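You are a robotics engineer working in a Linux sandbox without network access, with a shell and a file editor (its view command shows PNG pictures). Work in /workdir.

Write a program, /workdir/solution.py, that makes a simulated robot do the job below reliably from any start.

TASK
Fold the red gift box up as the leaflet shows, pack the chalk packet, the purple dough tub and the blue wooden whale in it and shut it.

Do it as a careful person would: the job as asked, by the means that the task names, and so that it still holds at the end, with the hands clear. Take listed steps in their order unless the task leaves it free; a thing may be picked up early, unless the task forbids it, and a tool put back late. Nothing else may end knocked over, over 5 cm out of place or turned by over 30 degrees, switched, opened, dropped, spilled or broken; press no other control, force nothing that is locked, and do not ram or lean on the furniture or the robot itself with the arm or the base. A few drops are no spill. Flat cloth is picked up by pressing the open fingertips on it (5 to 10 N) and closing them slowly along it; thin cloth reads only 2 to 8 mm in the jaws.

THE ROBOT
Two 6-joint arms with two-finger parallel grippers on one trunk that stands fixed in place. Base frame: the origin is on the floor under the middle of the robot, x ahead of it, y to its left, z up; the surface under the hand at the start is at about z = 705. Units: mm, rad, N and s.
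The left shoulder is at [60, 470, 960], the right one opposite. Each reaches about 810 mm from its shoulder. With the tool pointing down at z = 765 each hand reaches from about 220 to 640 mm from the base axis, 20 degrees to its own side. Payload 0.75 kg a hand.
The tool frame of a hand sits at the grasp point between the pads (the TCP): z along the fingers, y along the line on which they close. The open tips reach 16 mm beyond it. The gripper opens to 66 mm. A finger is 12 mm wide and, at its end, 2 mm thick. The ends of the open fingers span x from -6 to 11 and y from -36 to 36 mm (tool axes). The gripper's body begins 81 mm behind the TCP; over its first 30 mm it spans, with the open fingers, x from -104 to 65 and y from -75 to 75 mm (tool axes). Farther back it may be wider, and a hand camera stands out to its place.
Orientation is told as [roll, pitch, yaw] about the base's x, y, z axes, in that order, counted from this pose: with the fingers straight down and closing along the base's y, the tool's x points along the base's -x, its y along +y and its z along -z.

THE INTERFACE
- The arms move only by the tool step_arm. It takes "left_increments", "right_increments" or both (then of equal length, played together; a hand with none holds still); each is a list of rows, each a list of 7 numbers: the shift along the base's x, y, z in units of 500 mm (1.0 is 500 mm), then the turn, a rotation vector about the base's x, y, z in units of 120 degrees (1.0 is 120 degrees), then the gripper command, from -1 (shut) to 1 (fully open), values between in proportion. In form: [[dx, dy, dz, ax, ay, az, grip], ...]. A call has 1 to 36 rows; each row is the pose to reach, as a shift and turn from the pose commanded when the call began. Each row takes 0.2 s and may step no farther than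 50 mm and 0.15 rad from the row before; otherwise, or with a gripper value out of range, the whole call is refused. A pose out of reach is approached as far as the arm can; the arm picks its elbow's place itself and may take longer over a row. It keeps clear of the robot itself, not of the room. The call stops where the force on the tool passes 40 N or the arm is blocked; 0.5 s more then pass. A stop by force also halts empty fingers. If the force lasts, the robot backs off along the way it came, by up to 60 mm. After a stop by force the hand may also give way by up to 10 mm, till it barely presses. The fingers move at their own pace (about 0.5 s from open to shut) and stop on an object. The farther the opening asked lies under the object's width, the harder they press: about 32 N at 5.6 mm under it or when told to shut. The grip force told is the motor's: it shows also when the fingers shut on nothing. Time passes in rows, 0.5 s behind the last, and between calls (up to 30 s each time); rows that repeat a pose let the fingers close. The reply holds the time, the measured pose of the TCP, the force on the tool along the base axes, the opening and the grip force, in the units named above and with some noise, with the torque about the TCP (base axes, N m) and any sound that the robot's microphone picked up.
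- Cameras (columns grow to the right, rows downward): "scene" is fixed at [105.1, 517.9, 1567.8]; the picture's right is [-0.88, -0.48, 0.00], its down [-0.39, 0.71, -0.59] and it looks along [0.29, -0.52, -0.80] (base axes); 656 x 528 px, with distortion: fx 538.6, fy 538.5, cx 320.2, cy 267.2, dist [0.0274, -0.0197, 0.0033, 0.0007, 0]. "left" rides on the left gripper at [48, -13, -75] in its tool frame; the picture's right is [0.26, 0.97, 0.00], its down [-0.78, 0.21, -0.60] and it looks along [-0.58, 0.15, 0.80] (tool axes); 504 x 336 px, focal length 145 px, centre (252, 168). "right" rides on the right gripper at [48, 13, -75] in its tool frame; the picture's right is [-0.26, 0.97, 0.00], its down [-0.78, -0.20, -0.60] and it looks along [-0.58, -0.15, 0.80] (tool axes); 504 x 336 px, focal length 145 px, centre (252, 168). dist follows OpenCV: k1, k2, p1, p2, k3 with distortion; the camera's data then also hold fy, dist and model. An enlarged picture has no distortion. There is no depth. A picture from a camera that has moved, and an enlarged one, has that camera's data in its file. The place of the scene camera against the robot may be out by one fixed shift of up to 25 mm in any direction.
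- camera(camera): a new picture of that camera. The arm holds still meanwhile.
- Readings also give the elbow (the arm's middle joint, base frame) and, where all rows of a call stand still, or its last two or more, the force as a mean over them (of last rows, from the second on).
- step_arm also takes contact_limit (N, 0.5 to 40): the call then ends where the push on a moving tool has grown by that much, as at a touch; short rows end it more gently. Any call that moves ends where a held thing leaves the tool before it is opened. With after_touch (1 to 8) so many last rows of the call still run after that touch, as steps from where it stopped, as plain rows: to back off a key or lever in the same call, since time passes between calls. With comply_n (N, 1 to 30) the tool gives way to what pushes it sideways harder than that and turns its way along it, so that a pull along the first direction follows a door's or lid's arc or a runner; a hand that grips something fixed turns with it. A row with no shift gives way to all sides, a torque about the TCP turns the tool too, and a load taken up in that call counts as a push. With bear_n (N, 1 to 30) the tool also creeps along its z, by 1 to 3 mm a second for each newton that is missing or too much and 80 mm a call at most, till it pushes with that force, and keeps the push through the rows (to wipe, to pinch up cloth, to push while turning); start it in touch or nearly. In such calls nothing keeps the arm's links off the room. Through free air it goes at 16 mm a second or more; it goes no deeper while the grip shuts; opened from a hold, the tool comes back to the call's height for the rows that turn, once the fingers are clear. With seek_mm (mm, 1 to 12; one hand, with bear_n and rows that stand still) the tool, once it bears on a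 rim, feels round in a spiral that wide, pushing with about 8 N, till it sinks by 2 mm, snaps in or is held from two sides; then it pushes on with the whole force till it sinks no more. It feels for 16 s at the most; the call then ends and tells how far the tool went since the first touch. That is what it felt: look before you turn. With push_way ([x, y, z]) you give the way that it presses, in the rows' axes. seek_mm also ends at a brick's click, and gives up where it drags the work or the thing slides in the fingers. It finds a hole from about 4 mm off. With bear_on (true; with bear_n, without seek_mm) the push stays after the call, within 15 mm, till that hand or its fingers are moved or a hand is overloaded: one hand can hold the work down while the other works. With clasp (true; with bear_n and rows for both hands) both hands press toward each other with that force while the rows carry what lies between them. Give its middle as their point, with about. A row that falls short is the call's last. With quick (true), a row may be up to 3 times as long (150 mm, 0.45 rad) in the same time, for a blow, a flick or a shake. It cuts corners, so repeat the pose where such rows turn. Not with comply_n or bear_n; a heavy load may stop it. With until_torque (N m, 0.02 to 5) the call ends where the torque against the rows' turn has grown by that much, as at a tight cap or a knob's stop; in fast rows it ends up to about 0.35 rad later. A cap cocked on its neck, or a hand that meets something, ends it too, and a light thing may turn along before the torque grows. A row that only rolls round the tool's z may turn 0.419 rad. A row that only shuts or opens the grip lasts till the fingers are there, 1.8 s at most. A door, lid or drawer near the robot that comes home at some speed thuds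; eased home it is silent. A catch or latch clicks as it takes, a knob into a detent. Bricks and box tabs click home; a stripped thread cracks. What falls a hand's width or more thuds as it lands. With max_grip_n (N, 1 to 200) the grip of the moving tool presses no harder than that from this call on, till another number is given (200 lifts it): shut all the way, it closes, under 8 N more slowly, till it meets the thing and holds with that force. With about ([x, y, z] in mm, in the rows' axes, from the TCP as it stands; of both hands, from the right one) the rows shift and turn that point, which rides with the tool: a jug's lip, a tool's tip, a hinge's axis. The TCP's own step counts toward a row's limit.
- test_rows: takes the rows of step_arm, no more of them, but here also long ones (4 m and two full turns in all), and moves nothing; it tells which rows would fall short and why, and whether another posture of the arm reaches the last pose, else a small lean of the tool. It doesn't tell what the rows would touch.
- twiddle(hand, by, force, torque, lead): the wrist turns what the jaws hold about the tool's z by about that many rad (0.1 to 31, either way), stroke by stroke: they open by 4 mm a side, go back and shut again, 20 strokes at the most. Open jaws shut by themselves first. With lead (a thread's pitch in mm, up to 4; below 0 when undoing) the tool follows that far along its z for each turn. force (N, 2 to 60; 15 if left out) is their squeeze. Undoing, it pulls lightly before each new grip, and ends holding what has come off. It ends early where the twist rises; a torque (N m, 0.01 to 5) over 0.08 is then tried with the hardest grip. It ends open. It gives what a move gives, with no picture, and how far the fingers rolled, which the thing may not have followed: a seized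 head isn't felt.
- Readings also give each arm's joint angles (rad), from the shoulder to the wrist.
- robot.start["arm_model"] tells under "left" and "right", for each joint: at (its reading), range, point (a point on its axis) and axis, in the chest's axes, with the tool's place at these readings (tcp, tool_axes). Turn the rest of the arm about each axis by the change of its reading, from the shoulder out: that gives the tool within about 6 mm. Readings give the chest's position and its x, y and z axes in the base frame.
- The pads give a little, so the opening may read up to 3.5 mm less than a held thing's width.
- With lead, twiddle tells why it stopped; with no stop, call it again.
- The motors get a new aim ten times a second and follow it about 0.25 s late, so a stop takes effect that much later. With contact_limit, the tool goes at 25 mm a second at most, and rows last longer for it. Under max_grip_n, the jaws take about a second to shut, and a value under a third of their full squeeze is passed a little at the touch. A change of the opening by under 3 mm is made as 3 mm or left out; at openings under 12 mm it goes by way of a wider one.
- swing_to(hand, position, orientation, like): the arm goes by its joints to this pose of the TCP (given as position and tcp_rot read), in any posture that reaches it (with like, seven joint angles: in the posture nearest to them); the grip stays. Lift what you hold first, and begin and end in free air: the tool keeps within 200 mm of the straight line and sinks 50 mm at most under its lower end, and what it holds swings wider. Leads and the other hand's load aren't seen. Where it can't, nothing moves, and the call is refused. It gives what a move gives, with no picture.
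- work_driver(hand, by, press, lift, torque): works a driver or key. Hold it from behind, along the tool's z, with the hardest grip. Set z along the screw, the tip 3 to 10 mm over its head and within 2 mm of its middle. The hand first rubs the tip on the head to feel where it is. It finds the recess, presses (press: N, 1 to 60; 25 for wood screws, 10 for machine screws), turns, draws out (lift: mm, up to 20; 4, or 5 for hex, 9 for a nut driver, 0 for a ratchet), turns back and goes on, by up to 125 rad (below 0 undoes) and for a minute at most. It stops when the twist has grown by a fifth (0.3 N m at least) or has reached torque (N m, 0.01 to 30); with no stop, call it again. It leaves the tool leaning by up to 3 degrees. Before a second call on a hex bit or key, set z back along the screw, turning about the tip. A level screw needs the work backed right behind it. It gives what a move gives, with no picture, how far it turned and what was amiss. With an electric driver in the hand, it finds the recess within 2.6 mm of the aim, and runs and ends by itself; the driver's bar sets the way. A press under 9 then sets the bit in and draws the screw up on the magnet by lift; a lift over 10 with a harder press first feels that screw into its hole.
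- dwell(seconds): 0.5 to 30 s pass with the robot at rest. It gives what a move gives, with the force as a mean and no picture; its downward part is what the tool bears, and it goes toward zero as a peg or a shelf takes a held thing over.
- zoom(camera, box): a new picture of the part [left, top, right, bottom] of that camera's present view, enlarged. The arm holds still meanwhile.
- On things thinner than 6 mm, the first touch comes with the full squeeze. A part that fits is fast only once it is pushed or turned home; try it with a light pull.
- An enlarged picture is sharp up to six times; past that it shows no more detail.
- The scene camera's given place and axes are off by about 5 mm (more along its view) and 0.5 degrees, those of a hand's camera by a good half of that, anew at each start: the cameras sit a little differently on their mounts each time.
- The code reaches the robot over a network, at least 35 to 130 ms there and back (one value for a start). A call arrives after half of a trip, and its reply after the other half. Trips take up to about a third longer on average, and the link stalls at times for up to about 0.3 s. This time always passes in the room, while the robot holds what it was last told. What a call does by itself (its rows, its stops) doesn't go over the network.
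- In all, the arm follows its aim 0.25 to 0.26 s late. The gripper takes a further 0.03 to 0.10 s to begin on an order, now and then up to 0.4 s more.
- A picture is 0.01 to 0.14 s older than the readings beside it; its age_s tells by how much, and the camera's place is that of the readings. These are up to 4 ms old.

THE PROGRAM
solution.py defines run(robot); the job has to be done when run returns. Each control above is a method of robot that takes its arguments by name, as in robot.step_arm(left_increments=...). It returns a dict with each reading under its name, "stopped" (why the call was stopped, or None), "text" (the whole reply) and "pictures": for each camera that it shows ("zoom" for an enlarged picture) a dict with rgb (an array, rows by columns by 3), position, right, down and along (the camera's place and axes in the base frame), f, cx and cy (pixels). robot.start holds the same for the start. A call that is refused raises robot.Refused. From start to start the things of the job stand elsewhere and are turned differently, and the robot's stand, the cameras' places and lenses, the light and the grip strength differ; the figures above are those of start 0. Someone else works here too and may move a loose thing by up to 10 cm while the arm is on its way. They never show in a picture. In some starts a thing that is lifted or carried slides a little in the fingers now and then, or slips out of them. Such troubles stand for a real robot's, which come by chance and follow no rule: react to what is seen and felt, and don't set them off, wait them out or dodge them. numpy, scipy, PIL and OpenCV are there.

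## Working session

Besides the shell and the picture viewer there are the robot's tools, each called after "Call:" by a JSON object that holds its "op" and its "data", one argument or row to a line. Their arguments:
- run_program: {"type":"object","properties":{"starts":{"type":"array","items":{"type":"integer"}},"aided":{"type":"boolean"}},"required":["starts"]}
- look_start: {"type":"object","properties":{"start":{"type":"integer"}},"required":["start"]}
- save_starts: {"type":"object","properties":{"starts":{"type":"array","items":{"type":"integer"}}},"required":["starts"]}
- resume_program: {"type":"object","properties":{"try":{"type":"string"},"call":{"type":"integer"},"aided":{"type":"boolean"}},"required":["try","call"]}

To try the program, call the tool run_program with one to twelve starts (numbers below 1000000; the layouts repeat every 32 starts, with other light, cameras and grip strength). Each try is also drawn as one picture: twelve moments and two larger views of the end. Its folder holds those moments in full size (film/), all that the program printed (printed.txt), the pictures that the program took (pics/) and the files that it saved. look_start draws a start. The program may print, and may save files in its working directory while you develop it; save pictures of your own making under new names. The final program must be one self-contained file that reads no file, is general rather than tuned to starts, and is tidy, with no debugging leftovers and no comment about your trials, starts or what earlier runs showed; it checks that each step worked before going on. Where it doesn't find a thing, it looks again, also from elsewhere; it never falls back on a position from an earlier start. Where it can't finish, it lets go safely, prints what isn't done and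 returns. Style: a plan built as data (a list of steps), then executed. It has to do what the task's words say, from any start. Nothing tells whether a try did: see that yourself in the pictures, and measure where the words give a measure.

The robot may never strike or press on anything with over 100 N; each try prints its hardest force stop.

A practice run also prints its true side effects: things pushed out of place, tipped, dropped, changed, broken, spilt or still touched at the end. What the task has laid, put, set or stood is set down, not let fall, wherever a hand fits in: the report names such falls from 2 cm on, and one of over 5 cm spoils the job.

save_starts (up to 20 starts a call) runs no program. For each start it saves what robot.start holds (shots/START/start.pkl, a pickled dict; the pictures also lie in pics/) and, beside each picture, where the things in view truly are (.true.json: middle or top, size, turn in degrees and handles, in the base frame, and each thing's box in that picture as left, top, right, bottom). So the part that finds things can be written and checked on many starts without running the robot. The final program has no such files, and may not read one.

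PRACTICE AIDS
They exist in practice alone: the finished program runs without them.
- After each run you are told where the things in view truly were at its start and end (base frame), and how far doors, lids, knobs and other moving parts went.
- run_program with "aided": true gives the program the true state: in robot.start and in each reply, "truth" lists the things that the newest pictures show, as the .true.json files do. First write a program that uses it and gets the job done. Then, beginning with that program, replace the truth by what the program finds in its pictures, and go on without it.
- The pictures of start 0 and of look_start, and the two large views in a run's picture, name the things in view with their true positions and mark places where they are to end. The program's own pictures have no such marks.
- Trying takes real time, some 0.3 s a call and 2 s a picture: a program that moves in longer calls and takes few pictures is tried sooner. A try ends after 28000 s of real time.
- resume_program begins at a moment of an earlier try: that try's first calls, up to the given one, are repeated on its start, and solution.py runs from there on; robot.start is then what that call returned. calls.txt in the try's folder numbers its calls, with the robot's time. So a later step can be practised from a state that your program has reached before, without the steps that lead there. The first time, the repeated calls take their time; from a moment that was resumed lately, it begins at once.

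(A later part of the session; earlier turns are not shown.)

```bash
cd /workdir; cat src/i_skills.py
```

```text
# ---------------------------------------------------------------- the steps of folding

class Step:
    """A step of the plan. It has several variants; for each, tracks gives the poses of the hands that it needs."""

    variants, tries, moving = (1, -1), 4, ()

    def tracks(self, job, variant):
        return {job.left: self.poses(job.box, variant)}

    def eases(self, job, places, which):
        """How easy each variant would be with the box at these places."""
        return np.array([places.ease(self.tracks(job, variant), which, self.moving) for variant in self.variants])

    def will_do(self, job):
        """Whether the work can go on although the last try has not quite got there."""
        return False


class Bend(Step):
    """A step that is done once a panel is seen to stay at its goal."""

    def __init__(self, panel, goal, slack=10):
        self.panel, self.goal, self.slack = panel, goal, slack
        self.name = f'fold the {panel}'

    def bend(self, box):
        return box.bends[self.panel]

    def done(self, job):
        return self.bend(job.box) >= self.goal

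    def will_do(self, job):
        return self.bend(job.box) >= self.goal - self.slack


def plant(hand, pose, grip, aside=np.zeros(3)):
    """Set the fingertips down on the card."""
    if hand.fly(raised(shifted(pose, aside), 68), raised(pose, 8), within=1.2):
        raise Failed('the hand met something on its way down')
    hand.play([raised(pose, h) for h in (5, 3, 1.5, 0.5, 0, 0, 0, 0)], [0, 0, 0, 0, 0, 5, 11, 14], max_grip_n=grip)


def bear(hand, poses, force, **options):
    """Run through the poses while pressing the card to the table."""
    force = min(force, hand.most_push)
    stopped = hand.play(poses, force - 3, bear_n=force, push_way=[0, 0, -1], **options)
    if stopped and force > PIN:
        hand.most_push = force - 2      # with this arm's friction, so hard a push trips the force stop
    return stopped


def let_spring_back(job, section):
    """Ease the jaws open round a flap and lift them off it."""
    hand = job.left
    e, h, roll = section.inner_tip(hand)
    gaps = np.linspace(hand.gap, OPEN, 2 + int((OPEN - hand.gap) / 9))
    rolls = np.linspace(roll, max(roll - 15, 15), len(gaps))
    hand.play([jaws(section.pose(e, h + 3, *at), told) for *at, told in
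               zip([roll, roll, *rolls, rolls[-1]], [gaps[0], gaps[0], *gaps, OPEN], [hand.goal[2]] * 3 + [*gaps])])
    if e < -14:
        hand.move(raised(hand.goal, 65))
        return
    # The card may cling to a fingertip that is near the crease. Rolling the hand back pries it off.
    for roll in (3, -15, -25):
        hand.move(section.pose(e, h + 5, min(roll + 20, rolls[-1]), OPEN), section.pose(e - 1, h + 7 - roll * 1.1, roll, OPEN))
        hand.move(raised(hand.goal, 70))
        if fit_box(job.box, hand.view(), [6, 6, 2, 0.3, 0.3, 2], job.doubts)[2] > 0.35:
            return


class Crease(Bend):
    """One finger pins the card beside a crease while the other lifts the flap, a little farther with each stroke."""

    tries = 9

    def __init__(self, panel, goal, flap, most, inmost, slack=10, hold=30):
        super().__init__(panel, goal, slack)
        self.flap, self.most, self.inmost, self.hold = flap, most, inmost, hold
        self.grips = cycle((9, 10.5, 8))

    def course(self, box):
        return self.flap.course(max(0.0, self.bend(box)) + (self.panel == 'front wall'), self.most, self.inmost)

    def poses(self, box, flip):
        section, (anchor, course) = box.section(self.panel, flip), self.course(box)
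        gap = self.flap.jaw_gap(*course[0], anchor)
        closing = np.linspace(OPEN, gap, 3 + int(max(0, OPEN - gap) / 8))
        poses = [jaws(section.pose(anchor, CARD, SQUARE, max(gap, told)), told) for told in closing]
        for bend, roll in course[:1] * 2 + course + course[-1:] * 2:
            gap = max(CARD, self.flap.jaw_gap(bend, roll, anchor))
            poses.append(jaws(section.pose(anchor, CARD, roll, gap), max(0, gap - 8)))
        return poses

    def tracks(self, job, flip):
        """The coming stroke, and the last one."""
        return {job.left: self.poses(job.box, flip)[::4] + self.poses(job.box.bent({self.panel: self.goal - 15}), flip)[-1:]}

    def lift_by_edge(self, hand, section, anchor, course):
        """A low flap hangs on the pad by friction alone. Too light a grip drops it, and too hard a one drags the pinning finger."""
        rolls, gaps = [roll for _, roll in course], [self.flap.jaw_gap(*at, anchor) for at in course]
        pose = section.pose(anchor, CARD, rolls[0], OPEN)
        plant(hand, pose, next(self.grips), 14 * section.out)
        bear(hand, [pose] * 3, PIN)
        e, _, roll = section.inner_tip(hand)
        trim = rolls[0] - roll
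        closing = np.arange(OPEN, gaps[0] + min(0, anchor - e) - 13, -3.3)
        bear(hand, [jaws(section.pose(anchor, CARD, rolls[0] + trim, max(gaps[0] + anchor - e, told)), told)
                    for told in (OPEN, *closing, closing[-1])], PIN)
        if hand.squeeze > 2:
            rows = [(2, rolls[0], gaps[0]), (4, rolls[0], gaps[0]), *zip(np.linspace(5, 8, len(course)), rolls, gaps)]
            bear(hand, [jaws(section.pose(anchor - pull, CARD, roll, gap), gap - 10)
                        for pull, roll, gap in np.add(rows + rows[-1:], (0, trim, hand.gap - gaps[0]))], PIN)

    def perform(self, job, flip):
        hand = job.left
        job.look_before(hand, self.poses(job.box, flip)[0])
        section, (anchor, course) = job.box.section(self.panel, flip), self.course(job.box)
        first, peak = course[0][0], course[-1][0]
        if peak - course[-1][1] < SLIDES and first < 30:
            self.lift_by_edge(hand, section, anchor, course)
        else:
            poses, grip = self.poses(job.box, flip), 11 if peak > 120 else 8
            plant(hand, poses[0], grip, 14 * section.out)
            bear(hand, poses, 1.9 * grip)
        if peak >= self.most:
            job.session.call('dwell', seconds=self.hold)
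        job.expect({self.panel: max(first, set_after(peak))}, 15)
        let_spring_back(job, section)
        job.expect({ear: job.box.bends[ear] for ear in offspring(self.panel)[1:] if 'ear' in ear}, 8)
        if self.panel == 'front wall':
            job.lock({'wall top': 45, 'inner wall': 37})    # from above, three bends in a row can't be told apart


class RaiseTop(Bend):
    """The outer finger slides under the inner wall, pinches the narrow wall top by its far crease, and rolls it up."""

    tries, ANCHOR = 6, -18
    # How far that fingertip has come in since the pinch, and its height over the pinning one.
    ARC = np.array([(0, -2.2), (0.7, -1.9), (1.2, -0.7), (2, 0.6), (3, 1.9), (4.3, 3.1), (5.8, 4), (7.3, 4.5), (9, 4.6)])

    def __init__(self, panel, goal):
        super().__init__(panel, goal)
        self.strokes = 0

    def done(self, job):
        """One stroke may bend the inner wall instead, which looks the same."""
        return self.strokes >= 4

    def rolling(self, section, gap):
        tips = between_rows(self.ARC, 2) * (-1, 1) + (gap, 0)
        return [jaws(section.pose(self.ANCHOR - 4, CARD, min(24, heading(tip)), np.linalg.norm(tip)), 0) for tip in tips]

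    def poses(self, box, flip):
        section = box.section('wall top', flip)
        under = zip([SQUARE, SQUARE, 0, 4, 8, 10, 10, 8, 5, 2, -2, -5], [OPEN, OPEN, *np.linspace(62, 29, 10)])
        return [section.pose(self.ANCHOR, CARD, *at) for at in under] + self.rolling(section, 25)[::16]

    def perform(self, job, flip):
        hand = job.left
        job.look_before(hand, self.poses(job.box, flip)[0])
        section, (*under, pinch, _) = job.box.section('wall top', flip), self.poses(job.box, flip)
        plant(hand, under[0], 12, 18 * section.out)
        if not bear(hand, under + [jaws(pinch, told) for told in (25, 21, 17, 13, 0, 0, 0)], PIN) and hand.gap > 13:
            poses = self.rolling(section, hand.gap)
            bear(hand, poses[:1] * 2 + poses[:4], 26, max_grip_n=14)
            if not bear(hand, poses[4:] + poses[-1:] * 2, 26, max_grip_n=25):
                job.session.call('dwell', seconds=30)
                self.strokes += 1
        job.expect({'wall top': 48}, 15)
        let_spring_back(job, section)
        job.lock({'inner wall': job.box.bends['inner wall']})


class SweepEar(Bend):
    """Turn an ear inward, round a finger that stands in the corner."""

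    grip, push, hold, back_to, rest = 12, 19, 0.5, 7, 72

    def poses(self, box, flip):
        return ear_poses(box, self.panel, flip)

    def stroke(self, hand, poses):
        return hand.path([poses[0], poses[0], *poses, (None, None, poses[-1][2] - 4), (None,)], swivel=0.08)

    def perform(self, job, flip):
        hand, side = job.left, PANELS[self.panel][0]
        job.look_before(hand, self.poses(job.box, flip)[0])
        poses = self.poses(job.box, flip)
        plant(hand, poses[0], self.grip)
        bear(hand, self.stroke(hand, poses), self.push)
        job.session.call('dwell', seconds=self.hold)
        off = hand.pose()[0] - poses[-1][0] + 4 * Z
        hand.move((poses[-1][0] + off,), (None,), *[shifted(pose, off) for pose in poses[:self.back_to - 1:-1]], swivel=0.12)
        hand.move(raised(hand.goal, 70))
        job.expect({self.panel: self.rest}, 20)
        job.expect({side: job.box.bends[side]}, 7)


class TuckEar(SweepEar):
    """Draw a back ear on past square, so that the back wall will rise behind it."""

    grip, push, hold, back_to, rest = 30, 16, 30, 2, 92

    def poses(self, box, flip):
        return tuck_poses(box, self.panel, flip)

    def stroke(self, hand, poses):
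        return poses[:1] * 2 + poses + poses[-1:] * 2


def front_bends(wall, top, inner, rest):
    """The bends of the front wall and the two panels on it, and of the sides and ears that it takes in."""
    return ({name: rest for name in PANELS if name.endswith(('side', 'front ear'))}
            | {'front wall': wall, 'wall top': top, 'inner wall': inner})


def inner_wall_point(wall, over, far):
    """(e, h) from the front crease of a point on the outside of the inner wall, which is bent over against the front wall."""
    return (np.array([0, CARD / 2]) + 51 * toward(wall)[:2] + 7 * toward(wall + min(85, 0.62 * over))[:2]
            + far * toward(wall + over)[:2] + CARD / 2 * toward(wall + over - 90)[:2])


class RollIn(Step):
    """While one hand pins the lid, the other pushes the front wall up to the ears and folds its inner wall down over them.

    Then it draws the two tabs into the floor, and presses them home from above."""

    name, tries = 'roll the front wall over the ears and click it home', 8
    # The flip, how far back the lid is pinned, and the lean of the hand that does so.
    variants = [(flip, *pin) for flip in (1, -1) for pin in ((170, 10), (210, 30), (255, 50))]
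    # How much of the push the outer finger gives, its tip's height, the roll and the gap.
    FOLD = [(1, 42, -35, 42), (0.8, 41, -22, 38), (0.5, 40, -8, 35), (0.25, 36, 3, 32), (0.1, 30, 8, 28), (0, 24, 8, 24)]
    # The inner fingertip's height and the gap. The finger rises, which helps the tabs over the floor.
    SQUEEZE = [(16, 22), (19, 16), (22, 12), (24, 12)]
    STATES = [front_bends(*bends) for bends in ((89.5, 85, 95, 89.5), (86, 80, 62, 89), (55, 52, 68, 83), (51, 48, 42, 82))]

    def __init__(self):
        self.doubled, self.presses = False, 0

    def poses(self, box, flip, beyond=9.0):
        """Down behind the wall, and through the fold with a push aimed so far beyond it; or just round a doubled wall."""
        section, wall = box.section('front wall', flip), box.bends['front wall']
        fold = [(1 - share * beyond, *rest) for share, *rest in self.FOLD]
        outside, top = 51 * cosd(wall) + 30, 51 * sind(wall)
        rows = ([(16, 85, 0, OPEN), (16, 45, 0, OPEN), (16, 20, 0, OPEN), fold[-1]] if wall > 75
                else [(outside, 90, *fold[0][2:]), (outside, top, *fold[0][2:]), *fold])
        return [section.pose(*row, 1) for row in rows]

    def tracks(self, job, variant):
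        flip, far, lean = variant
        back = heading(job.box.axes[:, 1])
        axes = tool(back + 180, back, lean)
        return {job.left: self.poses(job.box, flip)[1:],
                job.right: [(job.box.at(0, far, CARD) - TIP * axes[:, 2], axes, OPEN)]}

    def done(self, job):
        return job.session.clicks >= 2 and self.presses > 0

    def will_do(self, job):
        return self.doubled and job.box.bends['front wall'] > 82

    def draw_home(self, hand, section):
        """Squeeze the two walls together, then slide down them with a lighter grip."""
        for h, gap in self.SQUEEZE:
            hand.move(jaws(section.pose(2 - gap, h, 8, gap), max(0, gap - 12)), (None,), step=2, max_grip_n=200)
        hand.move(jaws(section.pose(-8.5, 24, 0, 10), 0), (None,), step=2, swivel=0.05)
        hand.move(jaws(section.pose(-8.5, 24, -4, 10), 0), (None,), (None,), max_grip_n=14)
        bear(hand, [hand.goal] * 12, 27)
        hand.reckon(27)

    def roll(self, job, variant):
        hand, flip, sprung = job.left, variant[0], job.box.bends['front wall'] <= 75
        if sprung:
            job.session.clicks, (pin,) = 0, self.tracks(job, variant)[job.right]
            job.approach(job.right, raised(pin, 70))
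            plant(job.right, pin, 8)
            bear(job.right, [pin] * 3, 14)
        job.look_before(hand, job.box.section('front wall', flip).pose(-30, 20, 0, OPEN))
        section, poses = job.box.section('front wall', flip), self.poses(job.box, flip)
        hand.fly(raised(poses[0], 10), poses[0], within=1.5)
        stopped = hand.move(*poses[1:3], (None,), step=3, max_grip_n=16)
        e, _, roll = section.inner_tip(hand)
        short = np.clip(e + hand.gap * cosd(roll) - 1, 0, 12) if sprung else 0
        stopped = stopped or hand.move(*self.poses(job.box, flip, 9 + short)[2:], (None,), step=3, swivel=0.05)
        if sprung:
            job.right.move(raised(job.right.goal, 60), step=10)
        if not stopped and hand.gap < 42:
            self.draw_home(hand, section)
        self.doubled, self.presses = hand.gap < 10.5, 0
        hand.move(jaws(raised(hand.goal, 3), OPEN), (None,), (None,), (None,), max_grip_n=200)
        hand.move(raised(hand.goal, 80), step=10)
        job.park(job.right)

    def pressing(self, job):
        """Both fingertips on the top of the doubled wall."""
        poses = [Section(job.box.section('front wall').point(-6, 57), job.box.axes[:, 0], Z, flip).pose(0, 0, 0, OPEN, 0)
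                 for flip in (1, -1)]
        pose = max(poses, key=lambda pose: ease_of(job.left, job.room, *stacked([pose])))
        return shifted(pose, -2.5 * pose[1][:, 0])

    def press(self, job):
        hand = job.left
        job.look_before(hand, raised(self.pressing(job), -40))
        pose = self.pressing(job)
        plant(hand, pose, 8)
        bear(hand, [pose] * 10, 30)
        hand.move(raised(pose, 60), step=10)
        self.presses += 1

    def perform(self, job, variant):
        self.press(job) if self.doubled and self.presses < 2 else self.roll(job, variant)
        if job.session.clicks >= 2:
            self.doubled = True
            job.lock(self.STATES[0])
        else:
            self.doubled &= job.tell_apart(job.overview(60, np.array([0, 180]), 400), self.STATES, 7)[0] is self.STATES[0]
            job.lock({'inner wall': job.box.bends['inner wall']})


def lid_point(wall, lid, far):
    """(e, h) from the back crease of a point on the outside of the lid, this far from its own crease."""
    return (np.array([0, CARD / 2]) + 51 * toward(wall)[:2] + far * toward(wall + lid)[:2]
            + CARD / 2 * toward(wall + lid - 90)[:2])


class RaiseLid(Bend):
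    """One hand tips the box by its front wall, so that the other can get under the lid and stand it up."""

    variants = [(holder, flip, lean, slide) for holder, leans, slides in (('left', (0,), (0, 60, 120)), ('right', (-35, 0, 35), (0,)))
                for flip in (1, -1) for lean in leans for slide in slides]
    # The box's tilt, the share of its slide toward the lifting hand, and that hand's e and h.
    COURSE = np.array([(20, 0, 215, 68), (20, 0, 160, 68), (8, 0, 158, 70), (-4, 0, *lid_point(23, 12, 118)),
                       (-6, 0.15, *lid_point(35, 19, 118)), (-6, 0.45, *lid_point(50, 28, 118)),
                       (-6, 0.75, *lid_point(63, 37, 118)), (-6, 1, *lid_point(76, 45, 118))])

    def hold(self, box, variant, tilt, share):
        _, flip, lean, slide = variant
        front = box.section('front wall', flip)
        pose = leaned(front.pose(-3.4, 14, 0, 0, 0), front.point(-3.4, 14), turn(front.out, lean))
        return shifted(leaned(pose, front.point(1.5, 0), turn(box.axes[:, 0], tilt)), -front.out * share * slide)

    def tracks(self, job, variant):
        holder, lifter = (job.left, job.right)[::1 if variant[0] == 'left' else -1]
        back = job.box.section('back wall')
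        axes = tool(heading(back.out) + 180, heading(back.out), 62)
        rows = between_rows(self.COURSE, 6)
        return {holder: [self.hold(job.box, variant, 0, 0)] + [self.hold(job.box, variant, *row[:2]) for row in rows],
                lifter: [(back.point(e + share * variant[3], h) - TIP * axes[:, 2], axes, 40)
                         for _, share, e, h in [(0, 0, 228, 68), *rows]]}

    def perform(self, job, variant):
        holder, lifter = self.tracks(job, variant)
        job.park(lifter)
        job.look_before(holder, self.hold(job.box, variant, 0, 0))
        holding, lifting = self.tracks(job, variant).values()
        job.take_wall(holder, holding[0], 25)
        back = job.box.axes[:, 1]
        job.approach(lifter, raised(shifted(lifting[0], 10 * back), 50))
        lifter.fly(lifting[0], within=3)
        holder.play([self.hold(job.box, variant, tilt, 0) for tilt in (*np.linspace(0, 20, 8), 20)])
        if not play_together({holder: holding[1:] + holding[-1:], lifter: lifting[1:] + lifting[-1:]}):
            job.session.call('dwell', seconds=30)
            lifter.play(lifting[:18:-2])
        lifter.move(shifted(lifter.goal, 80 * back))
        holder.move(self.hold(job.box, variant, 0, 1))
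        job.leave_wall(holder)
        job.box = job.box.placed(*job.box.at(0, variant[3])[:2], job.box.yaw)
        job.expect({'back wall': 45}, 15)
        job.expect({'lid': 13}, 5)
        job.park(job.right)
```

```bash
cd /workdir; cat src/m_plan.py src/l_job.py src/y_run.py
```

```text
# ---------------------------------------------------------------- the plan

def make_plan(box):
    """The steps in the leaflet's order. The flap is creased less than the wings, since its spring holds the lid shut."""
    sides = ('right', 'left') if box.axes[0, 0] > 0 else ('left', 'right')
    side, wing = Flap(51.5), Flap(43)
    return [
        *[Crease(f'{name} side', 72, side, most=160, inmost=-25) for name in sides],
        *[SweepEar(f'{name} {end} ear', 58) for end in ('front', 'back') for name in sides],
        Crease('inner wall', 34, Flap(50.5), most=95, inmost=-3, hold=0.5),
        RaiseTop('wall top', 43),
        Crease('front wall', 45, Flap(58), most=92, inmost=-23),
        *[Crease(f'{name} side', 79, side, most=97, inmost=-30) for name in sides],
        RollIn(),
        *[Crease(f'{name} lid wing', 90, wing, most=160, inmost=-30, slack=4) for name in sides],
        Crease('lid flap', 60, wing, most=118, inmost=-30, slack=6, hold=0.5),
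        *[TuckEar(f'{name} back ear', 86, slack=4) for name in sides],
        RaiseLid('back wall', 30),
        Pack(CHALK, (-34, 0), 90),
        Pack(TUB, (34, 39), 90),
        Pack(WHALE, (33, -19), 0),
        Shut(),
    ]


# ---------------------------------------------------------------- the job

class Job:
    """The two hands, and what is known of the box, the presents and the room."""

    def __init__(self, robot):
        self.session = Session(robot)
        self.left, self.right = Hand(self.session, 'left'), Hand(self.session, 'right')
        self.box = self.room = None
        self.doubts = {}        # how far each bend may be off (degrees)
        self.places = {}        # where each present was last seen, and its yaw
        self.surveyed = False   # whether the box has been seen whole since it was last touched

    # ---- getting about

    @property
    def safe_height(self):
        return max(TABLE + 50, self.box.top if self.box else 0) + 45

    def over(self, hand, pose):
        return hand.arm.pulled_in(raised(pose, max(0, self.safe_height - fingertips(pose)[2])))

    def approach(self, hand, pose):
        """Bring an empty hand to a pose from above."""
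        if fingertips(hand.pose())[2] < self.safe_height - 10:
            hand.move(self.over(hand, hand.goal))
        if hand.gap < OPEN - 2:
            hand.move((None, None, OPEN), (None,), (None,), max_grip_n=200)
        hand.swing(self.over(hand, pose))
        if fingertips(pose)[2] < self.safe_height and hand.fly(hand.arm.pulled_in(pose)):
            raise Failed('the hand met something on its way down')

    def park(self, hand):
        spot = np.array([330, 1.1 * hand.arm.shoulder[1], TABLE + 320])
        if np.linalg.norm(hand.pose()[0] - spot) > 40:
            self.approach(hand, (spot, DOWN))

    def make_way_for(self, hand):
        self.park(self.right if hand is self.left else self.left)

    def look_at(self, hand, point, yaws, distance, slants=()):
        self.approach(hand, lookout(hand, self.room, point, yaws, distance, slants))

    # ---- keeping track of the box

    def expect(self, bends, doubt):
        self.box = self.box.bent(bends)
        self.doubts |= dict.fromkeys(bends, doubt)

    def lock(self, bends):
        """Take note of creases that can no longer move."""
        self.box = self.box.bent(bends)
        self.doubts = {name: doubt for name, doubt in self.doubts.items() if name not in bends}

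    def refit(self, box, cam, spread, least_share):
        """Fit the box to a picture, and keep the result if enough of its edges bear it out."""
        box, covariance, share = fit_box(box, cam, spread, self.doubts)
        if share > least_share:
            self.box = box
            left = np.maximum(2.5, 1.5 * np.sqrt(np.diag(covariance)[6:]))
            self.doubts = {name: min(doubt, new, 8) for (name, doubt), new in zip(self.doubts.items(), left)}
        return share > least_share

    def rescan(self, box, cam, fresh, least_share):
        """Search a picture for bends that have just changed, given with their doubts, and then fit the whole box."""
        for name, doubt in fresh.items():
            box = fit_box(box, cam, [4, 4, 1, 0.2, 0.2, 1.5], {other: 3 for other in self.doubts if other != name})[0]
            box = box.bent({name: scan_bend([(box, cam)], name, box.bends[name], doubt)})
        return self.refit(box, cam, [4, 4, 2, 0.3, 0.3, 1.5], least_share)

    def survey(self):
        """Find the box and its bends from high above it, looking wider and from elsewhere if need be."""
        fresh, yaws = {name: doubt for name, doubt in self.doubts.items() if doubt > 10}, np.array([0, 180])
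        for reach, swivel, turned, distance in ((40, 10, 0, 420), (160, 40, 0, 460), (260, 180, 70, 460), (260, 180, -70, 460)):
            cam = self.overview(reach, turned + yaws, distance, [*fresh] if reach < 100 else [])
            box = locate_box(self.box, cam, reach, self.box.yaw + np.arange(-swivel, swivel + 1, 5))[0]
            if self.rescan(box, cam, fresh, 0.8 - reach / 1500):
                break
        else:
            raise Failed('the box is not to be seen')
        # One view leaves two bends open for a low panel at the box's side, and tends to make it look flat.
        low = {name: self.box.bends[name] for name in fresh if PANELS[name][2][0] and self.box.bends[name] < 60}
        unsure = {name: doubt for name, doubt in fresh.items() if self.doubts[name] > 5 or reach > 100 or name in low}
        if unsure:
            first, cam = (self.box, cam), self.overview(40, yaws + 50, 330, [*unsure], 1)
            self.rescan(self.box, cam, unsure, 0.7)
            for name, bend in low.items():
                both = bend, self.box.bends[name]
                self.box = self.box.bent({name: max(both) if np.ptp(both) < 16 else scan_bend([first, (self.box, cam)], name, 30, 14)})
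        self.box, self.surveyed = self.box.placed(*self.box.origin[:2], self.box.yaw), True

    def overview(self, reach, yaws, distance, panels=(), across=0):
        """A picture of the box, from over its middle or from beyond the outer edges of some panels."""
        corners = np.vstack(self.box.corners())
        middle = (corners.min(0) + corners.max(0)) / 2
        if panels:
            outer = np.mean([SAMPLES[name][0].mean(0) + 60 * PANELS[name][2] for name in panels], 0)
            x, y, z = self.box.local(middle)
            point = self.box.at(x + across * (outer[0] - x), min(outer[1], self.box.local(corners)[:, 1].max() + 30), z)
        self.look_at(self.left, point if panels else middle, self.box.yaw + yaws, distance)
        return self.left.view(corners + reach * np.sign(corners - middle) * (1, 1, 0))

    def tell_apart(self, cam, states, doubt):
        """Take the box to be in that one of some states which fits a picture best. Gives it, and the share of edges found."""
        fits = []
        for bends in states:
            box = locate_box(self.box.bent(bends), cam, 60, self.box.yaw + np.arange(-15, 16, 5))[0]
            fits.append((*fit_box(box, cam, [4, 4, 2, 0.3, 0.3, 1.5], {}), bends))
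        box, _, share, bends = max(fits, key=lambda fit: fit[2])
        self.box = box.placed(*box.origin[:2], box.yaw)
        self.expect(bends, doubt)
        return bends, share

    def look_before(self, hand, pose):
        """Look at the box from just above where the hand is going, so that the arm's errors cancel."""
        self.surveyed = False
        self.approach(hand, raised(pose, 110))
        cam = hand.view()
        if not self.refit(self.box, cam, [3, 3, 2, 0.3, 0.3, 0.7], 0.65):
            self.doubts = dict.fromkeys(self.doubts, 10)
            if not self.refit(self.box, cam, [5, 5, 2, 0.3, 0.3, 1.5], 0.5):
                raise Failed('the box is not where it was')

    # ---- keeping track of the presents

    def on_ground(self, place):
        """The point of the box's floor, the tray's floor or the table under a place."""
        return np.r_[place[:2], TABLE + (CARD if self.box.holds(place) else TRAY_FLOOR * self.room.in_tray(place))]

    def find(self, present):
        """Look for a present where it was last, then farther round, then in the box and in the tray."""
        last = self.places[present.name][0]
        for point, reach, yaws in ((last, 110, (0, 180)), (last, 220, (90, -90)), (self.box.origin, 220, (45, -135)),
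                                   (self.room.tray[0], 260, (45, -135))):
            hand, point = self.left if point[1] > 0 else self.right, self.on_ground(point)
            self.make_way_for(hand)
            self.look_at(hand, point, yaws, 200 + reach)
            cam = hand.view(point + block(*[(-reach - 40, reach + 40)] * 2, 0, 0))
            seen = present.find(cam, point, reach, self.room.is_open)
            if seen:
                self.places[present.name] = self.on_ground(seen[0]), seen[1]
                return
        raise Failed(f'the {present.name} is not to be seen')

    # ---- moving the box

    def take_wall(self, hand, pose, force):
        if hand.fly(jaws(shifted(pose, -55 * pose[1][:, 2]), 38), jaws(pose, 38), within=1.5):
            raise Failed('the hand met something on its way down')
        hand.move((None, None, 0), (None,), (None,), max_grip_n=force)
        if not 1 < hand.gap < 14:
            raise Failed('the hand has missed the wall')

    def leave_wall(self, hand):
        hand.move((None, None, 34), (None,), (None,))
        hand.move(shifted(hand.goal, -60 * hand.goal[1][:, 2]))

    def handles(self, box):
        """Poses by which the box can be moved: holding a side that stands, or else pressing on its floor."""
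        sides = [name for name in ('left side', 'right side') if box.bends[name] > 60]
        if not sides:
            return [Section(box.at(0, y), box.axes[:, axis], Z, flip).pose(0, CARD, 0, OPEN, 0)
                    for y, axis in ((40, 0), (40, 1)) for flip in (1, -1)]
        return [box.section(name, flip).pose(*(26 * toward(box.bends[name])[:2]), box.bends[name] - 90, 0, 0)
                for name in sides for flip in (1, -1)]

    def move_box(self, route):
        """Slide the box along the route, as far as one hold can take it. True if that is about all the way."""
        hand = self.left
        tracks = list(zip(*[self.handles(self.box.placed(*place)) for place in route]))

        def range_of(index):
            eases = [float(ease_of(hand, self.room, *stacked(tracks[index][:n + 1]))) for n in range(len(route))]
            clear = self.box.distance(on_hand(BODY, *tracks[index][0][:2])).min() > 5
            return clear, sum(ease > 0.2 for ease in eases), eases[-1] if eases[-1] > 0.2 else eases[0]

        index = max(range(len(tracks)), key=range_of)
        count = max(2, range_of(index)[1])
        self.look_before(hand, tracks[index][0])
        first = self.handles(self.box)[index]
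        track = [shifted(pose, first[0] - tracks[index][0][0]) for pose in tracks[index][:count]]
        if first[2] == OPEN:
            plant(hand, first, 8)
            bear(hand, hand.path([first, *track, track[-1]], step=8), 12)
            hand.move(raised(jaws(hand.pose(), OPEN), 40))
        else:
            self.take_wall(hand, first, 20)
            hand.move(*[raised(pose, 1) for pose in track], (None,), step=12, swivel=0.06)
            self.leave_wall(hand)
        moved = self.box.placed(*route[count - 1])
        self.places |= {name: (moved.at(*self.box.local(place)), yaw + moved.yaw - self.box.yaw)
                        for name, (place, yaw) in self.places.items() if self.box.holds(place)}
        self.box = moved
        return count >= len(route) - 1

    def make_room(self, step, later):
        """Move the box till the hands can do this step, and give the variant that they do most easily."""
        arrived = True
        for moves in range(6):
            places = Places(self.box, self.room, False)
            eases = step.eases(self, places, [places.here])[:, 0]
            if max(eases) > 0.55 - 0.1 * moves and arrived:
                break
            handles = self.handles(self.box)
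            route = find_route(self.box, self.room, [{self.left: [pose]} for pose in handles], handles[0][2] < OPEN,
                               [partial(other.eases, self) for other in (step, *later[:7])])
            if len(route) < 2:
                break
            arrived = self.move_box(route)
            self.survey()
        if max(eases) < -0.3:
            raise Failed('there is no place where the hands can do it')
        return step.variants[int(np.argmax(eases))]

    # ---- getting to know the place

    def calibrate(self, hand, first, point, box, trust):
        pictures = [first]
        for pose in calibration_poses(hand.arm, point):
            if is_clear(self.room, pose):
                hand.fly(pose)
                pictures.append(hand.picture())
        box, agreeing = calibrate(hand.arm, pictures, box, trust)
        hand.goal = (*hand.pose(), OPEN)
        return box, agreeing, pictures

    def find_blank(self):
        """Find the flat blank, and learn the left arm's errors from it. Gives the pictures taken."""
        for x, y, yaw in ((400, 280, 0), (400, 280, 180), (380, 100, 90), (380, 480, -90)):
            point = np.array([x, y, TABLE])
            self.look_at(self.left, point, (yaw,), 460)
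            first = self.left.picture()
            box, cover = locate_box(Box(point, np.eye(3)), self.left.arm.camera(first), 280, np.arange(0, 360, 6))
            if cover > 0.4:
                point = np.clip(box.origin, (350, 250, 0), (450, 400, TABLE))
                box, agreeing, pictures = self.calibrate(self.left, first, point, box, 40)
                if agreeing >= 4:
                    self.box = box
                    return pictures
        raise Failed('the flat box is not to be seen')

    def find_presents(self):
        """Find the tray and what lies in it. Gives the tray and the pictures taken."""
        hand, pictures, point = self.right, [], np.array([420, -150, TABLE + TRAY_FLOOR])
        for yaw, reach in ((90, 260), (90, 200), (-90, 260), (0, 260), (180, 260)):
            self.look_at(hand, point, (yaw,), 440)
            pictures.append(hand.picture(point + block((-reach, reach), (-reach, reach), 0, 0)))
            cam = hand.arm.camera(pictures[-1])
            tub = TUB.find(cam, point, reach)
            if tub and np.linalg.norm(tub[0] - point) < 40:
                found = {present: present.find(cam, tub[0], 125) for present in (CHALK, TUB, WHALE)}
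                if all(found.values()):
                    self.places = {present.name: place for present, place in found.items()}
                    return find_tray(cam, tub[0]), pictures
            point = tub[0] if tub else point
        raise Failed('the presents are not to be seen')

    def look_round(self):
        self.park(self.right)
        pictures = self.find_blank()
        for y, yaw in ((420, 0), (130, 0), (480, -90)):
            self.look_at(self.left, np.array([520, y, TABLE]), (yaw,), 440)
            pictures.append(self.left.picture())
        cams = [self.left.arm.camera(picture) for picture in pictures]
        self.survey()
        self.park(self.left)
        end = min((self.box.at(0, y) for y in (-110, 230)), key=lambda point: point[1])
        self.look_at(self.right, end, (90, -90), 420)
        pictures = self.calibrate(self.right, self.right.picture(), end, self.box, 5)[2]
        tray, more = self.find_presents()
        self.room = Room(cams + [self.right.arm.camera(picture) for picture in pictures + more], self.box, tray)
        self.park(self.right)

    # ---- working through the plan

    def let_go(self):
        """Open both hands and lift them clear."""
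        for hand in (self.left, self.right):
            if fingertips(hand.pose())[2] < self.safe_height - 10:
                if hand.gap > 25 and hand.squeeze > 4:
                    hand.touch(fingertips(hand.pose())[2] - TABLE)
                hand.move(jaws(hand.pose(), min(OPEN, hand.gap + 20)), (None,), (None,), max_grip_n=200)
                hand.move(self.over(hand, hand.goal))
        self.park(self.right)

    def carry_out(self, step, later):
        """Try a step till it is seen to be done."""
        tries, mishaps, trouble = 0, 0, Failed('it has not worked in several tries')
        while True:
            if not self.surveyed:
                self.survey()
            spent = tries >= step.tries or mishaps > 4
            if step.done(self) or spent and step.will_do(self):
                return
            if spent:
                raise trouble
            try:
                variant = self.make_room(step, later)
                self.surveyed = False
                step.perform(self, variant)
                tries += 1
            except Failed as why:
                mishaps, trouble, self.surveyed = mishaps + 1, why, False
                self.let_go()

def run(robot):
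    job, to_do = Job(robot), None
    try:
        job.look_round()
        to_do = make_plan(job.box)
        while to_do:
            job.carry_out(to_do[0], to_do[1:])
            to_do.pop(0)
        print('The box is folded, packed and shut.')
    except Failed as why:
        print(f'Stopped, since {why}. Not done:', ', '.join(step.name for step in to_do) if to_do else 'the whole job')
    try:
        job.let_go()
        job.park(job.left)
    except Failed as why:
        print(f'The hands could not be taken clear, since {why}.')
```

```bash
cd /workdir; cat src/f_fold.py src/c_box.py; cat x_rtrace.py x_trace.py x_ct.py full.py
```

```text
# ---------------------------------------------------------------- folding

TAPER = 0.093       # the pads lean apart behind their tips by this much per mm
SQUARE = -1.5       # roll at which one tip is on the card and the other just over the table
FLUSH = -2.4        # roll at which both touch
FULL_ROLL = 47.0
SLIDES = 42.0       # a flap bent this much more than the roll slides up the pad
PIN = 21.0          # force that pins the card (N)


def set_after(peak):
    """The bend that a crease keeps once it has been bent this far."""
    return max(0.0, 0.6 * (peak - 17))


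class Flap:
    """A panel seen along its crease. A narrow strip between two creases may come before it and takes half the bend."""

    def __init__(self, length, strip=0.0):
        self.length, self.strip = length, strip

    def point(self, bend, share=1.0):
        """The point of its outer face at this share of its length."""
        along, normal = np.array([cosd(bend), sind(bend)]), np.array([sind(bend), -cosd(bend)])
        root = self.strip * np.array([cosd(bend / 2), sind(bend / 2)]) + (0, CARD / 2)
        return root + share * self.length * along + CARD / 2 * normal

    def jaw_gap(self, bend, roll, anchor):
        """The gap at which the outer finger meets it while the inner one stands at anchor."""
        across, up = np.array([cosd(roll), sind(roll)]), np.array([-sind(roll), cosd(roll)])
        edge, normal = self.point(bend) - (anchor, CARD), np.array([sind(bend), -cosd(bend)])
        return edge @ (across - TAPER * up) if bend < roll + 85 else (edge @ normal) / (across @ normal)

    def course(self, bend, most, inmost):
        """Where the inner finger stands, and the (bend, roll) by which the outer one lifts it as far as it can.

        A low flap's edge sticks on the pad and rises with the roll; a steep one slides and can be shut in the jaws."""
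        e, h = self.point(bend)
        anchor = max(inmost, e - TAPER * h - OPEN + 4)
        roll = FLUSH if bend < 6 else SQUARE
        held_at, course = (self.point(bend) - (anchor, CARD)) @ (-sind(roll), cosd(roll)), [(bend, roll)]
        while bend - roll < SLIDES and roll < FULL_ROLL and bend < most:
            bend += 3
            edge = self.point(bend) - (anchor, CARD)
            roll = min(FULL_ROLL, heading(edge) - math.degrees(math.asin(held_at / np.linalg.norm(edge))))
            course.append((bend, roll))
        while bend - roll >= SLIDES and bend < most:
            bend = min(most, bend + 5)
            roll = min(roll + 3.5, FULL_ROLL, heading(self.point(bend, 0.75) - (anchor, CARD)))
            course.append((bend, roll))
        return anchor, course


def ear_poses(box, name, flip, most=140):
    """One finger stands inside the corner, where it backs the side, and the other sweeps the ear round against it."""
    side, _, out, _ = PANELS[name]
    inward, ahead = -box.axes @ PANELS[side][2], box.axes @ out
    anchor = np.array([17.0, -30.0])
    foot = box.at(PANELS[side][1][0], PANELS[name][1][1], CARD) + anchor[0] * inward + anchor[1] * ahead
    overhang = 50 * cosd(box.bends[side]) - 30 * sind(min(0, box.bends[name]))
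    swings = np.arange(25, 70)
    clear = anchor[0] - (OPEN + 4) * sind(swings) + 19 * cosd(swings) < -overhang - 8
    first = swings[np.argmax(clear)] if clear.any() else swings[-1]
    tips = [anchor + OPEN * np.array([-sind(first), cosd(first)])]
    for bend in np.linspace(0, most, 15):
        radius = 28 + 4 * bend / 140
        tips.append(radius * np.array([sind(bend), cosd(bend)]) + CARD / 2 * np.array([-cosd(bend), sind(bend)]))
    return [Section(foot, unit(u * inward + v * ahead), box.axes[:, 2], flip).pose(0, 0, 3.5, min(OPEN, math.hypot(u, v)))
            for u, v in tips - anchor]


def tuck_poses(box, name, flip, most=121):
    """One finger stands on the back wall, and the other draws the ear in toward it."""
    side, _, out, _ = PANELS[name]
    inward, ahead = -box.axes @ PANELS[side][2], box.axes @ out
    anchor = np.array([72.0, 25.0])
    foot = box.at(PANELS[side][1][0], PANELS[name][1][1], CARD) + anchor[0] * inward + anchor[1] * ahead
    tips = [40 * np.array([sind(bend), cosd(bend)]) for bend in np.linspace(22, most, 14)]
    return [Section(foot, unit(u * inward + v * ahead), box.axes[:, 2], flip).pose(0, 0, 5, math.hypot(u, v))
            for u, v in tips - anchor]

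# ---------------------------------------------------------------- the box

CARD = 3.0      # thickness


def box_panels():
    """name: (parent, a point of its crease, direction away from the crease, outline), on the flat blank.

    The origin is the middle of the floor and y points toward the lid."""
    def both(half):
        return half + [(-x, y) for x, y in half[::-1]]

    panels = {
        'floor': (None, (0, 0), (1, 0), both([(91.5, -76.6), (91.5, 76.6)])),
        'front wall': ('floor', (0, -76.6), (0, -1), both([(93.5, -127.7), (93.5, -76.6)])),
        'wall top': ('front wall', (0, -127.7), (0, -1), both([(89, -134.5), (89, -127.7)])),
        'inner wall': ('wall top', (0, -134.5), (0, -1),
                       both([(33, -185), (35, -188), (65, -188), (67, -185), (86, -185), (89, -134.5)])),
        'back wall': ('floor', (0, 76.6), (0, 1), both([(93.5, 76.6), (93.5, 127.6)])),
        'lid': ('back wall', (0, 127.6), (0, 1), both([(87.2, 127.6), (87.2, 270.7)])),
        'lid flap': ('lid', (0, 270.7), (0, 1), both([(82, 270.7), (70.5, 314)])),
    }
    for side, s in (('right', 1), ('left', -1)):
        def placed(outline, t=1):
            return [(s * x, t * y) for x, y in outline][::s * t]

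        panels[f'{side} side'] = ('floor', (91.5 * s, 0), (s, 0),
                                  placed([(91.5, -73.2), (143, -73.2), (143, 73.2), (91.5, 73.2)]))
        for end, t in (('front', -1), ('back', 1)):
            panels[f'{side} {end} ear'] = (f'{side} side', (118 * s, 73.2 * t), (0, t),
                                           placed([(95, 73.2), (141, 73.2), (141, 113.5), (131, 133), (95, 133)], t))
        panels[f'{side} lid wing'] = ('lid', (87.2 * s, 212), (s, 0),
                                      placed([(87.2, 135), (100, 142), (112, 153), (130, 182), (130, 248), (87.2, 264)]))
    return {name: (parent, np.array([*at, CARD / 2]), np.array([*out, 0.0]), np.array(outline, float))
            for name, (parent, at, out, outline) in panels.items()}


PANELS = box_panels()
HULLS = {name: cv2.convexHull(panel[3].astype('f4'))[:, 0].astype(float) for name, panel in PANELS.items()}


def offspring(name):
    """A panel and all that hang on it."""
    return [name] + [n for child, panel in PANELS.items() if panel[0] == name for n in offspring(child)]


class Box:
    """Where the box stands and how far each crease is bent (degrees)."""

    def __init__(self, origin, axes, bends=None):
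        self.origin, self.axes = np.array(origin, float), axes
        self.bends = dict.fromkeys(PANELS, 0.0) | (bends or {})

    def frames(self):
        """For each panel, the turn and shift that take it from the flat blank to the room."""
        frames = {None: (self.axes, self.origin)}
        for name, (parent, at, out, _) in PANELS.items():
            r, t = frames[parent]
            bend = turn((out[1], -out[0], 0), self.bends[name])
            frames[name] = (r @ bend, t + r @ (at - bend @ at))
        return frames

    @property
    def yaw(self):
        return heading(self.axes[:, 0])

    def placed(self, x, y, yaw):
        return Box((x, y, TABLE), turn(Z, yaw), self.bends)

    def bent(self, bends):
        return Box(self.origin, self.axes, self.bends | bends)

    def corners(self, names=PANELS):
        """The corners of each of these panels."""
        frames = self.frames()
        return [np.c_[HULLS[name], np.full(len(HULLS[name]), CARD / 2)] @ frames[name][0].T + frames[name][1]
                for name in names]

    @property
    def top(self):
        return np.vstack(self.corners())[:, 2].max()

    def distance(self, points, but=()):
        """How far the points are from the nearest card, but for some panels."""
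        nearest, frames = np.inf, self.frames()
        for name in PANELS.keys() - but:
            (r, t), hull = frames[name], HULLS[name]
            flat = (points - t) @ r
            beside = np.linalg.norm(flat[..., :2] - np.clip(flat[..., :2], hull.min(0), hull.max(0)), axis=-1)
            nearest = np.minimum(nearest, np.hypot(beside, flat[..., 2] - CARD / 2))
        return nearest

    def at(self, x, y, z=0.0):
        return self.origin + self.axes @ (x, y, z)

    def local(self, points):
        return (points - self.origin) @ self.axes

    def holds(self, point):
        return (np.abs(self.local(point)[:2]) < (90, 75)).all()

    def section(self, name, flip=1, along=0.0):
        """The plane across a crease whose parent panel lies flat."""
        _, at, out, _ = PANELS[name]
        return Section(self.at(*at[:2]) + along * self.axes @ np.cross(Z, out), self.axes @ out, self.axes[:, 2], flip)


class Section:
    """A plane across a crease: e points outward from the crease, h up from the table.

    The jaws close in this plane; roll lifts the outer finger above the inner one."""

    def __init__(self, origin, out, up, flip):
        self.origin, self.out, self.up, self.flip = origin, out, up, flip

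    def point(self, e, h):
        return self.origin + e * self.out + h * self.up

    def pose(self, e, h, roll, gap, finger=-1):
        """The pose with the tip of the inner finger (-1), the outer one (1) or their middle (0) at (e, h)."""
        across = self.out * cosd(roll) + self.up * sind(roll)
        z = self.out * sind(roll) - self.up * cosd(roll)
        y = across * self.flip
        return self.point(e, h) - finger * across * gap / 2 - TIP * z, np.stack([np.cross(y, z), y, z], 1), gap

    def local(self, p):
        return np.array([(p - self.origin) @ self.out, (p - self.origin) @ self.up])

    def inner_tip(self, hand):
        """Where the inner finger of a hand has got to: e, h and the roll."""
        p, r = hand.pose()
        across = self.flip * r[:, 1]
        return *self.local(fingertips((p, r)) - across * hand.gap / 2), math.degrees(math.asin(across @ self.up))


_perf0=RollIn.perform
def _perf(s,j,v):
    base=Session.call
    trace(j,('front wall','wall top','inner wall','left front ear','right front ear'))
    try: _perf0(s,j,v)
    finally: Session.call=base
RollIn.perform=_perf
_mv0=Hand.move
def _mv(h,*w,**o):
    if DEV.get('each') and len(w)>5:
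        for x in w:
            st=_mv0(h,x,**o)
            if st: return st
    else: return _mv0(h,*w,**o)
Hand.move=_mv
def trace(j,names,section=None,pics=False):
    base=Session.call
    def call(s,name,**kw):
        r=base(s,name,**kw)
        if name in('step_arm','swing_to') and DEV.get('trace',1):
            h=j.left
            if fingertips(h.pose())[2]>705+70: return r
            sec=section or j.box.section('front wall');T=DEV['truth'];b=T['box']
            p,R=h.pose();tip=sec.local(fingertips((p,R)))
            log(' ',DEV['calls'],name[:2],'tips',tip.round(),'in %.1f %.1f r%.0f'%sec.inner_tip(h),'gap %.1f sq %.0f'%(h.gap,h.squeeze),'F',np.round(h.reading('ft_force')),' '.join('%s=%.0f'%(short(k),T[k]['now']) for k in names if k in DEV['fresh']),'@%d,%d,%d t%d'%(*b['centre'],b['tilt']),'STOP'*bool(r['stopped']))
            if pics: base(s,'camera',camera='scene')
        return r
    Session.call=call
def ctrace(j,name):
    base=Session.call
    def call(s,nm,**kw):
        r=base(s,nm,**kw)
        if nm=='step_arm':
            h=j.left
            if fingertips(h.pose())[2]>705+40: return r
            T=DEV['truth'];tb=truebox();sec=tb.section(name,DEV.get('flip',1))
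            log('   ',DEV['calls'],'in %.1f %.1f r%.0f'%sec.inner_tip(h),'gap %.1f/%.0f sq %.0f'%(h.gap,(kw['left_increments'][-1][6]+1)*33,h.squeeze),'F',np.round(h.reading('ft_force')),'%.0f'%T[name]['now'],'@%.0f,%.0f t%d'%(*tb.origin[:2],T['box']['tilt']),'STOP'*bool(r['stopped']))
        return r
    Session.call=call
_bear0=bear
def bear(hand,poses,force,**o):
    n=DEV.get('split') or len(poses)
    for i in range(0,len(poses),n):
        st=_bear0(hand,poses[i:i+n],force,**o)
        if st: return st
def run(robot):
    begin(robot);j=Job(robot)
    try: j.look_round()
    except Failed as e: log('FAILED',e);return
    work(j)
    j.let_go();j.park(j.left)
```

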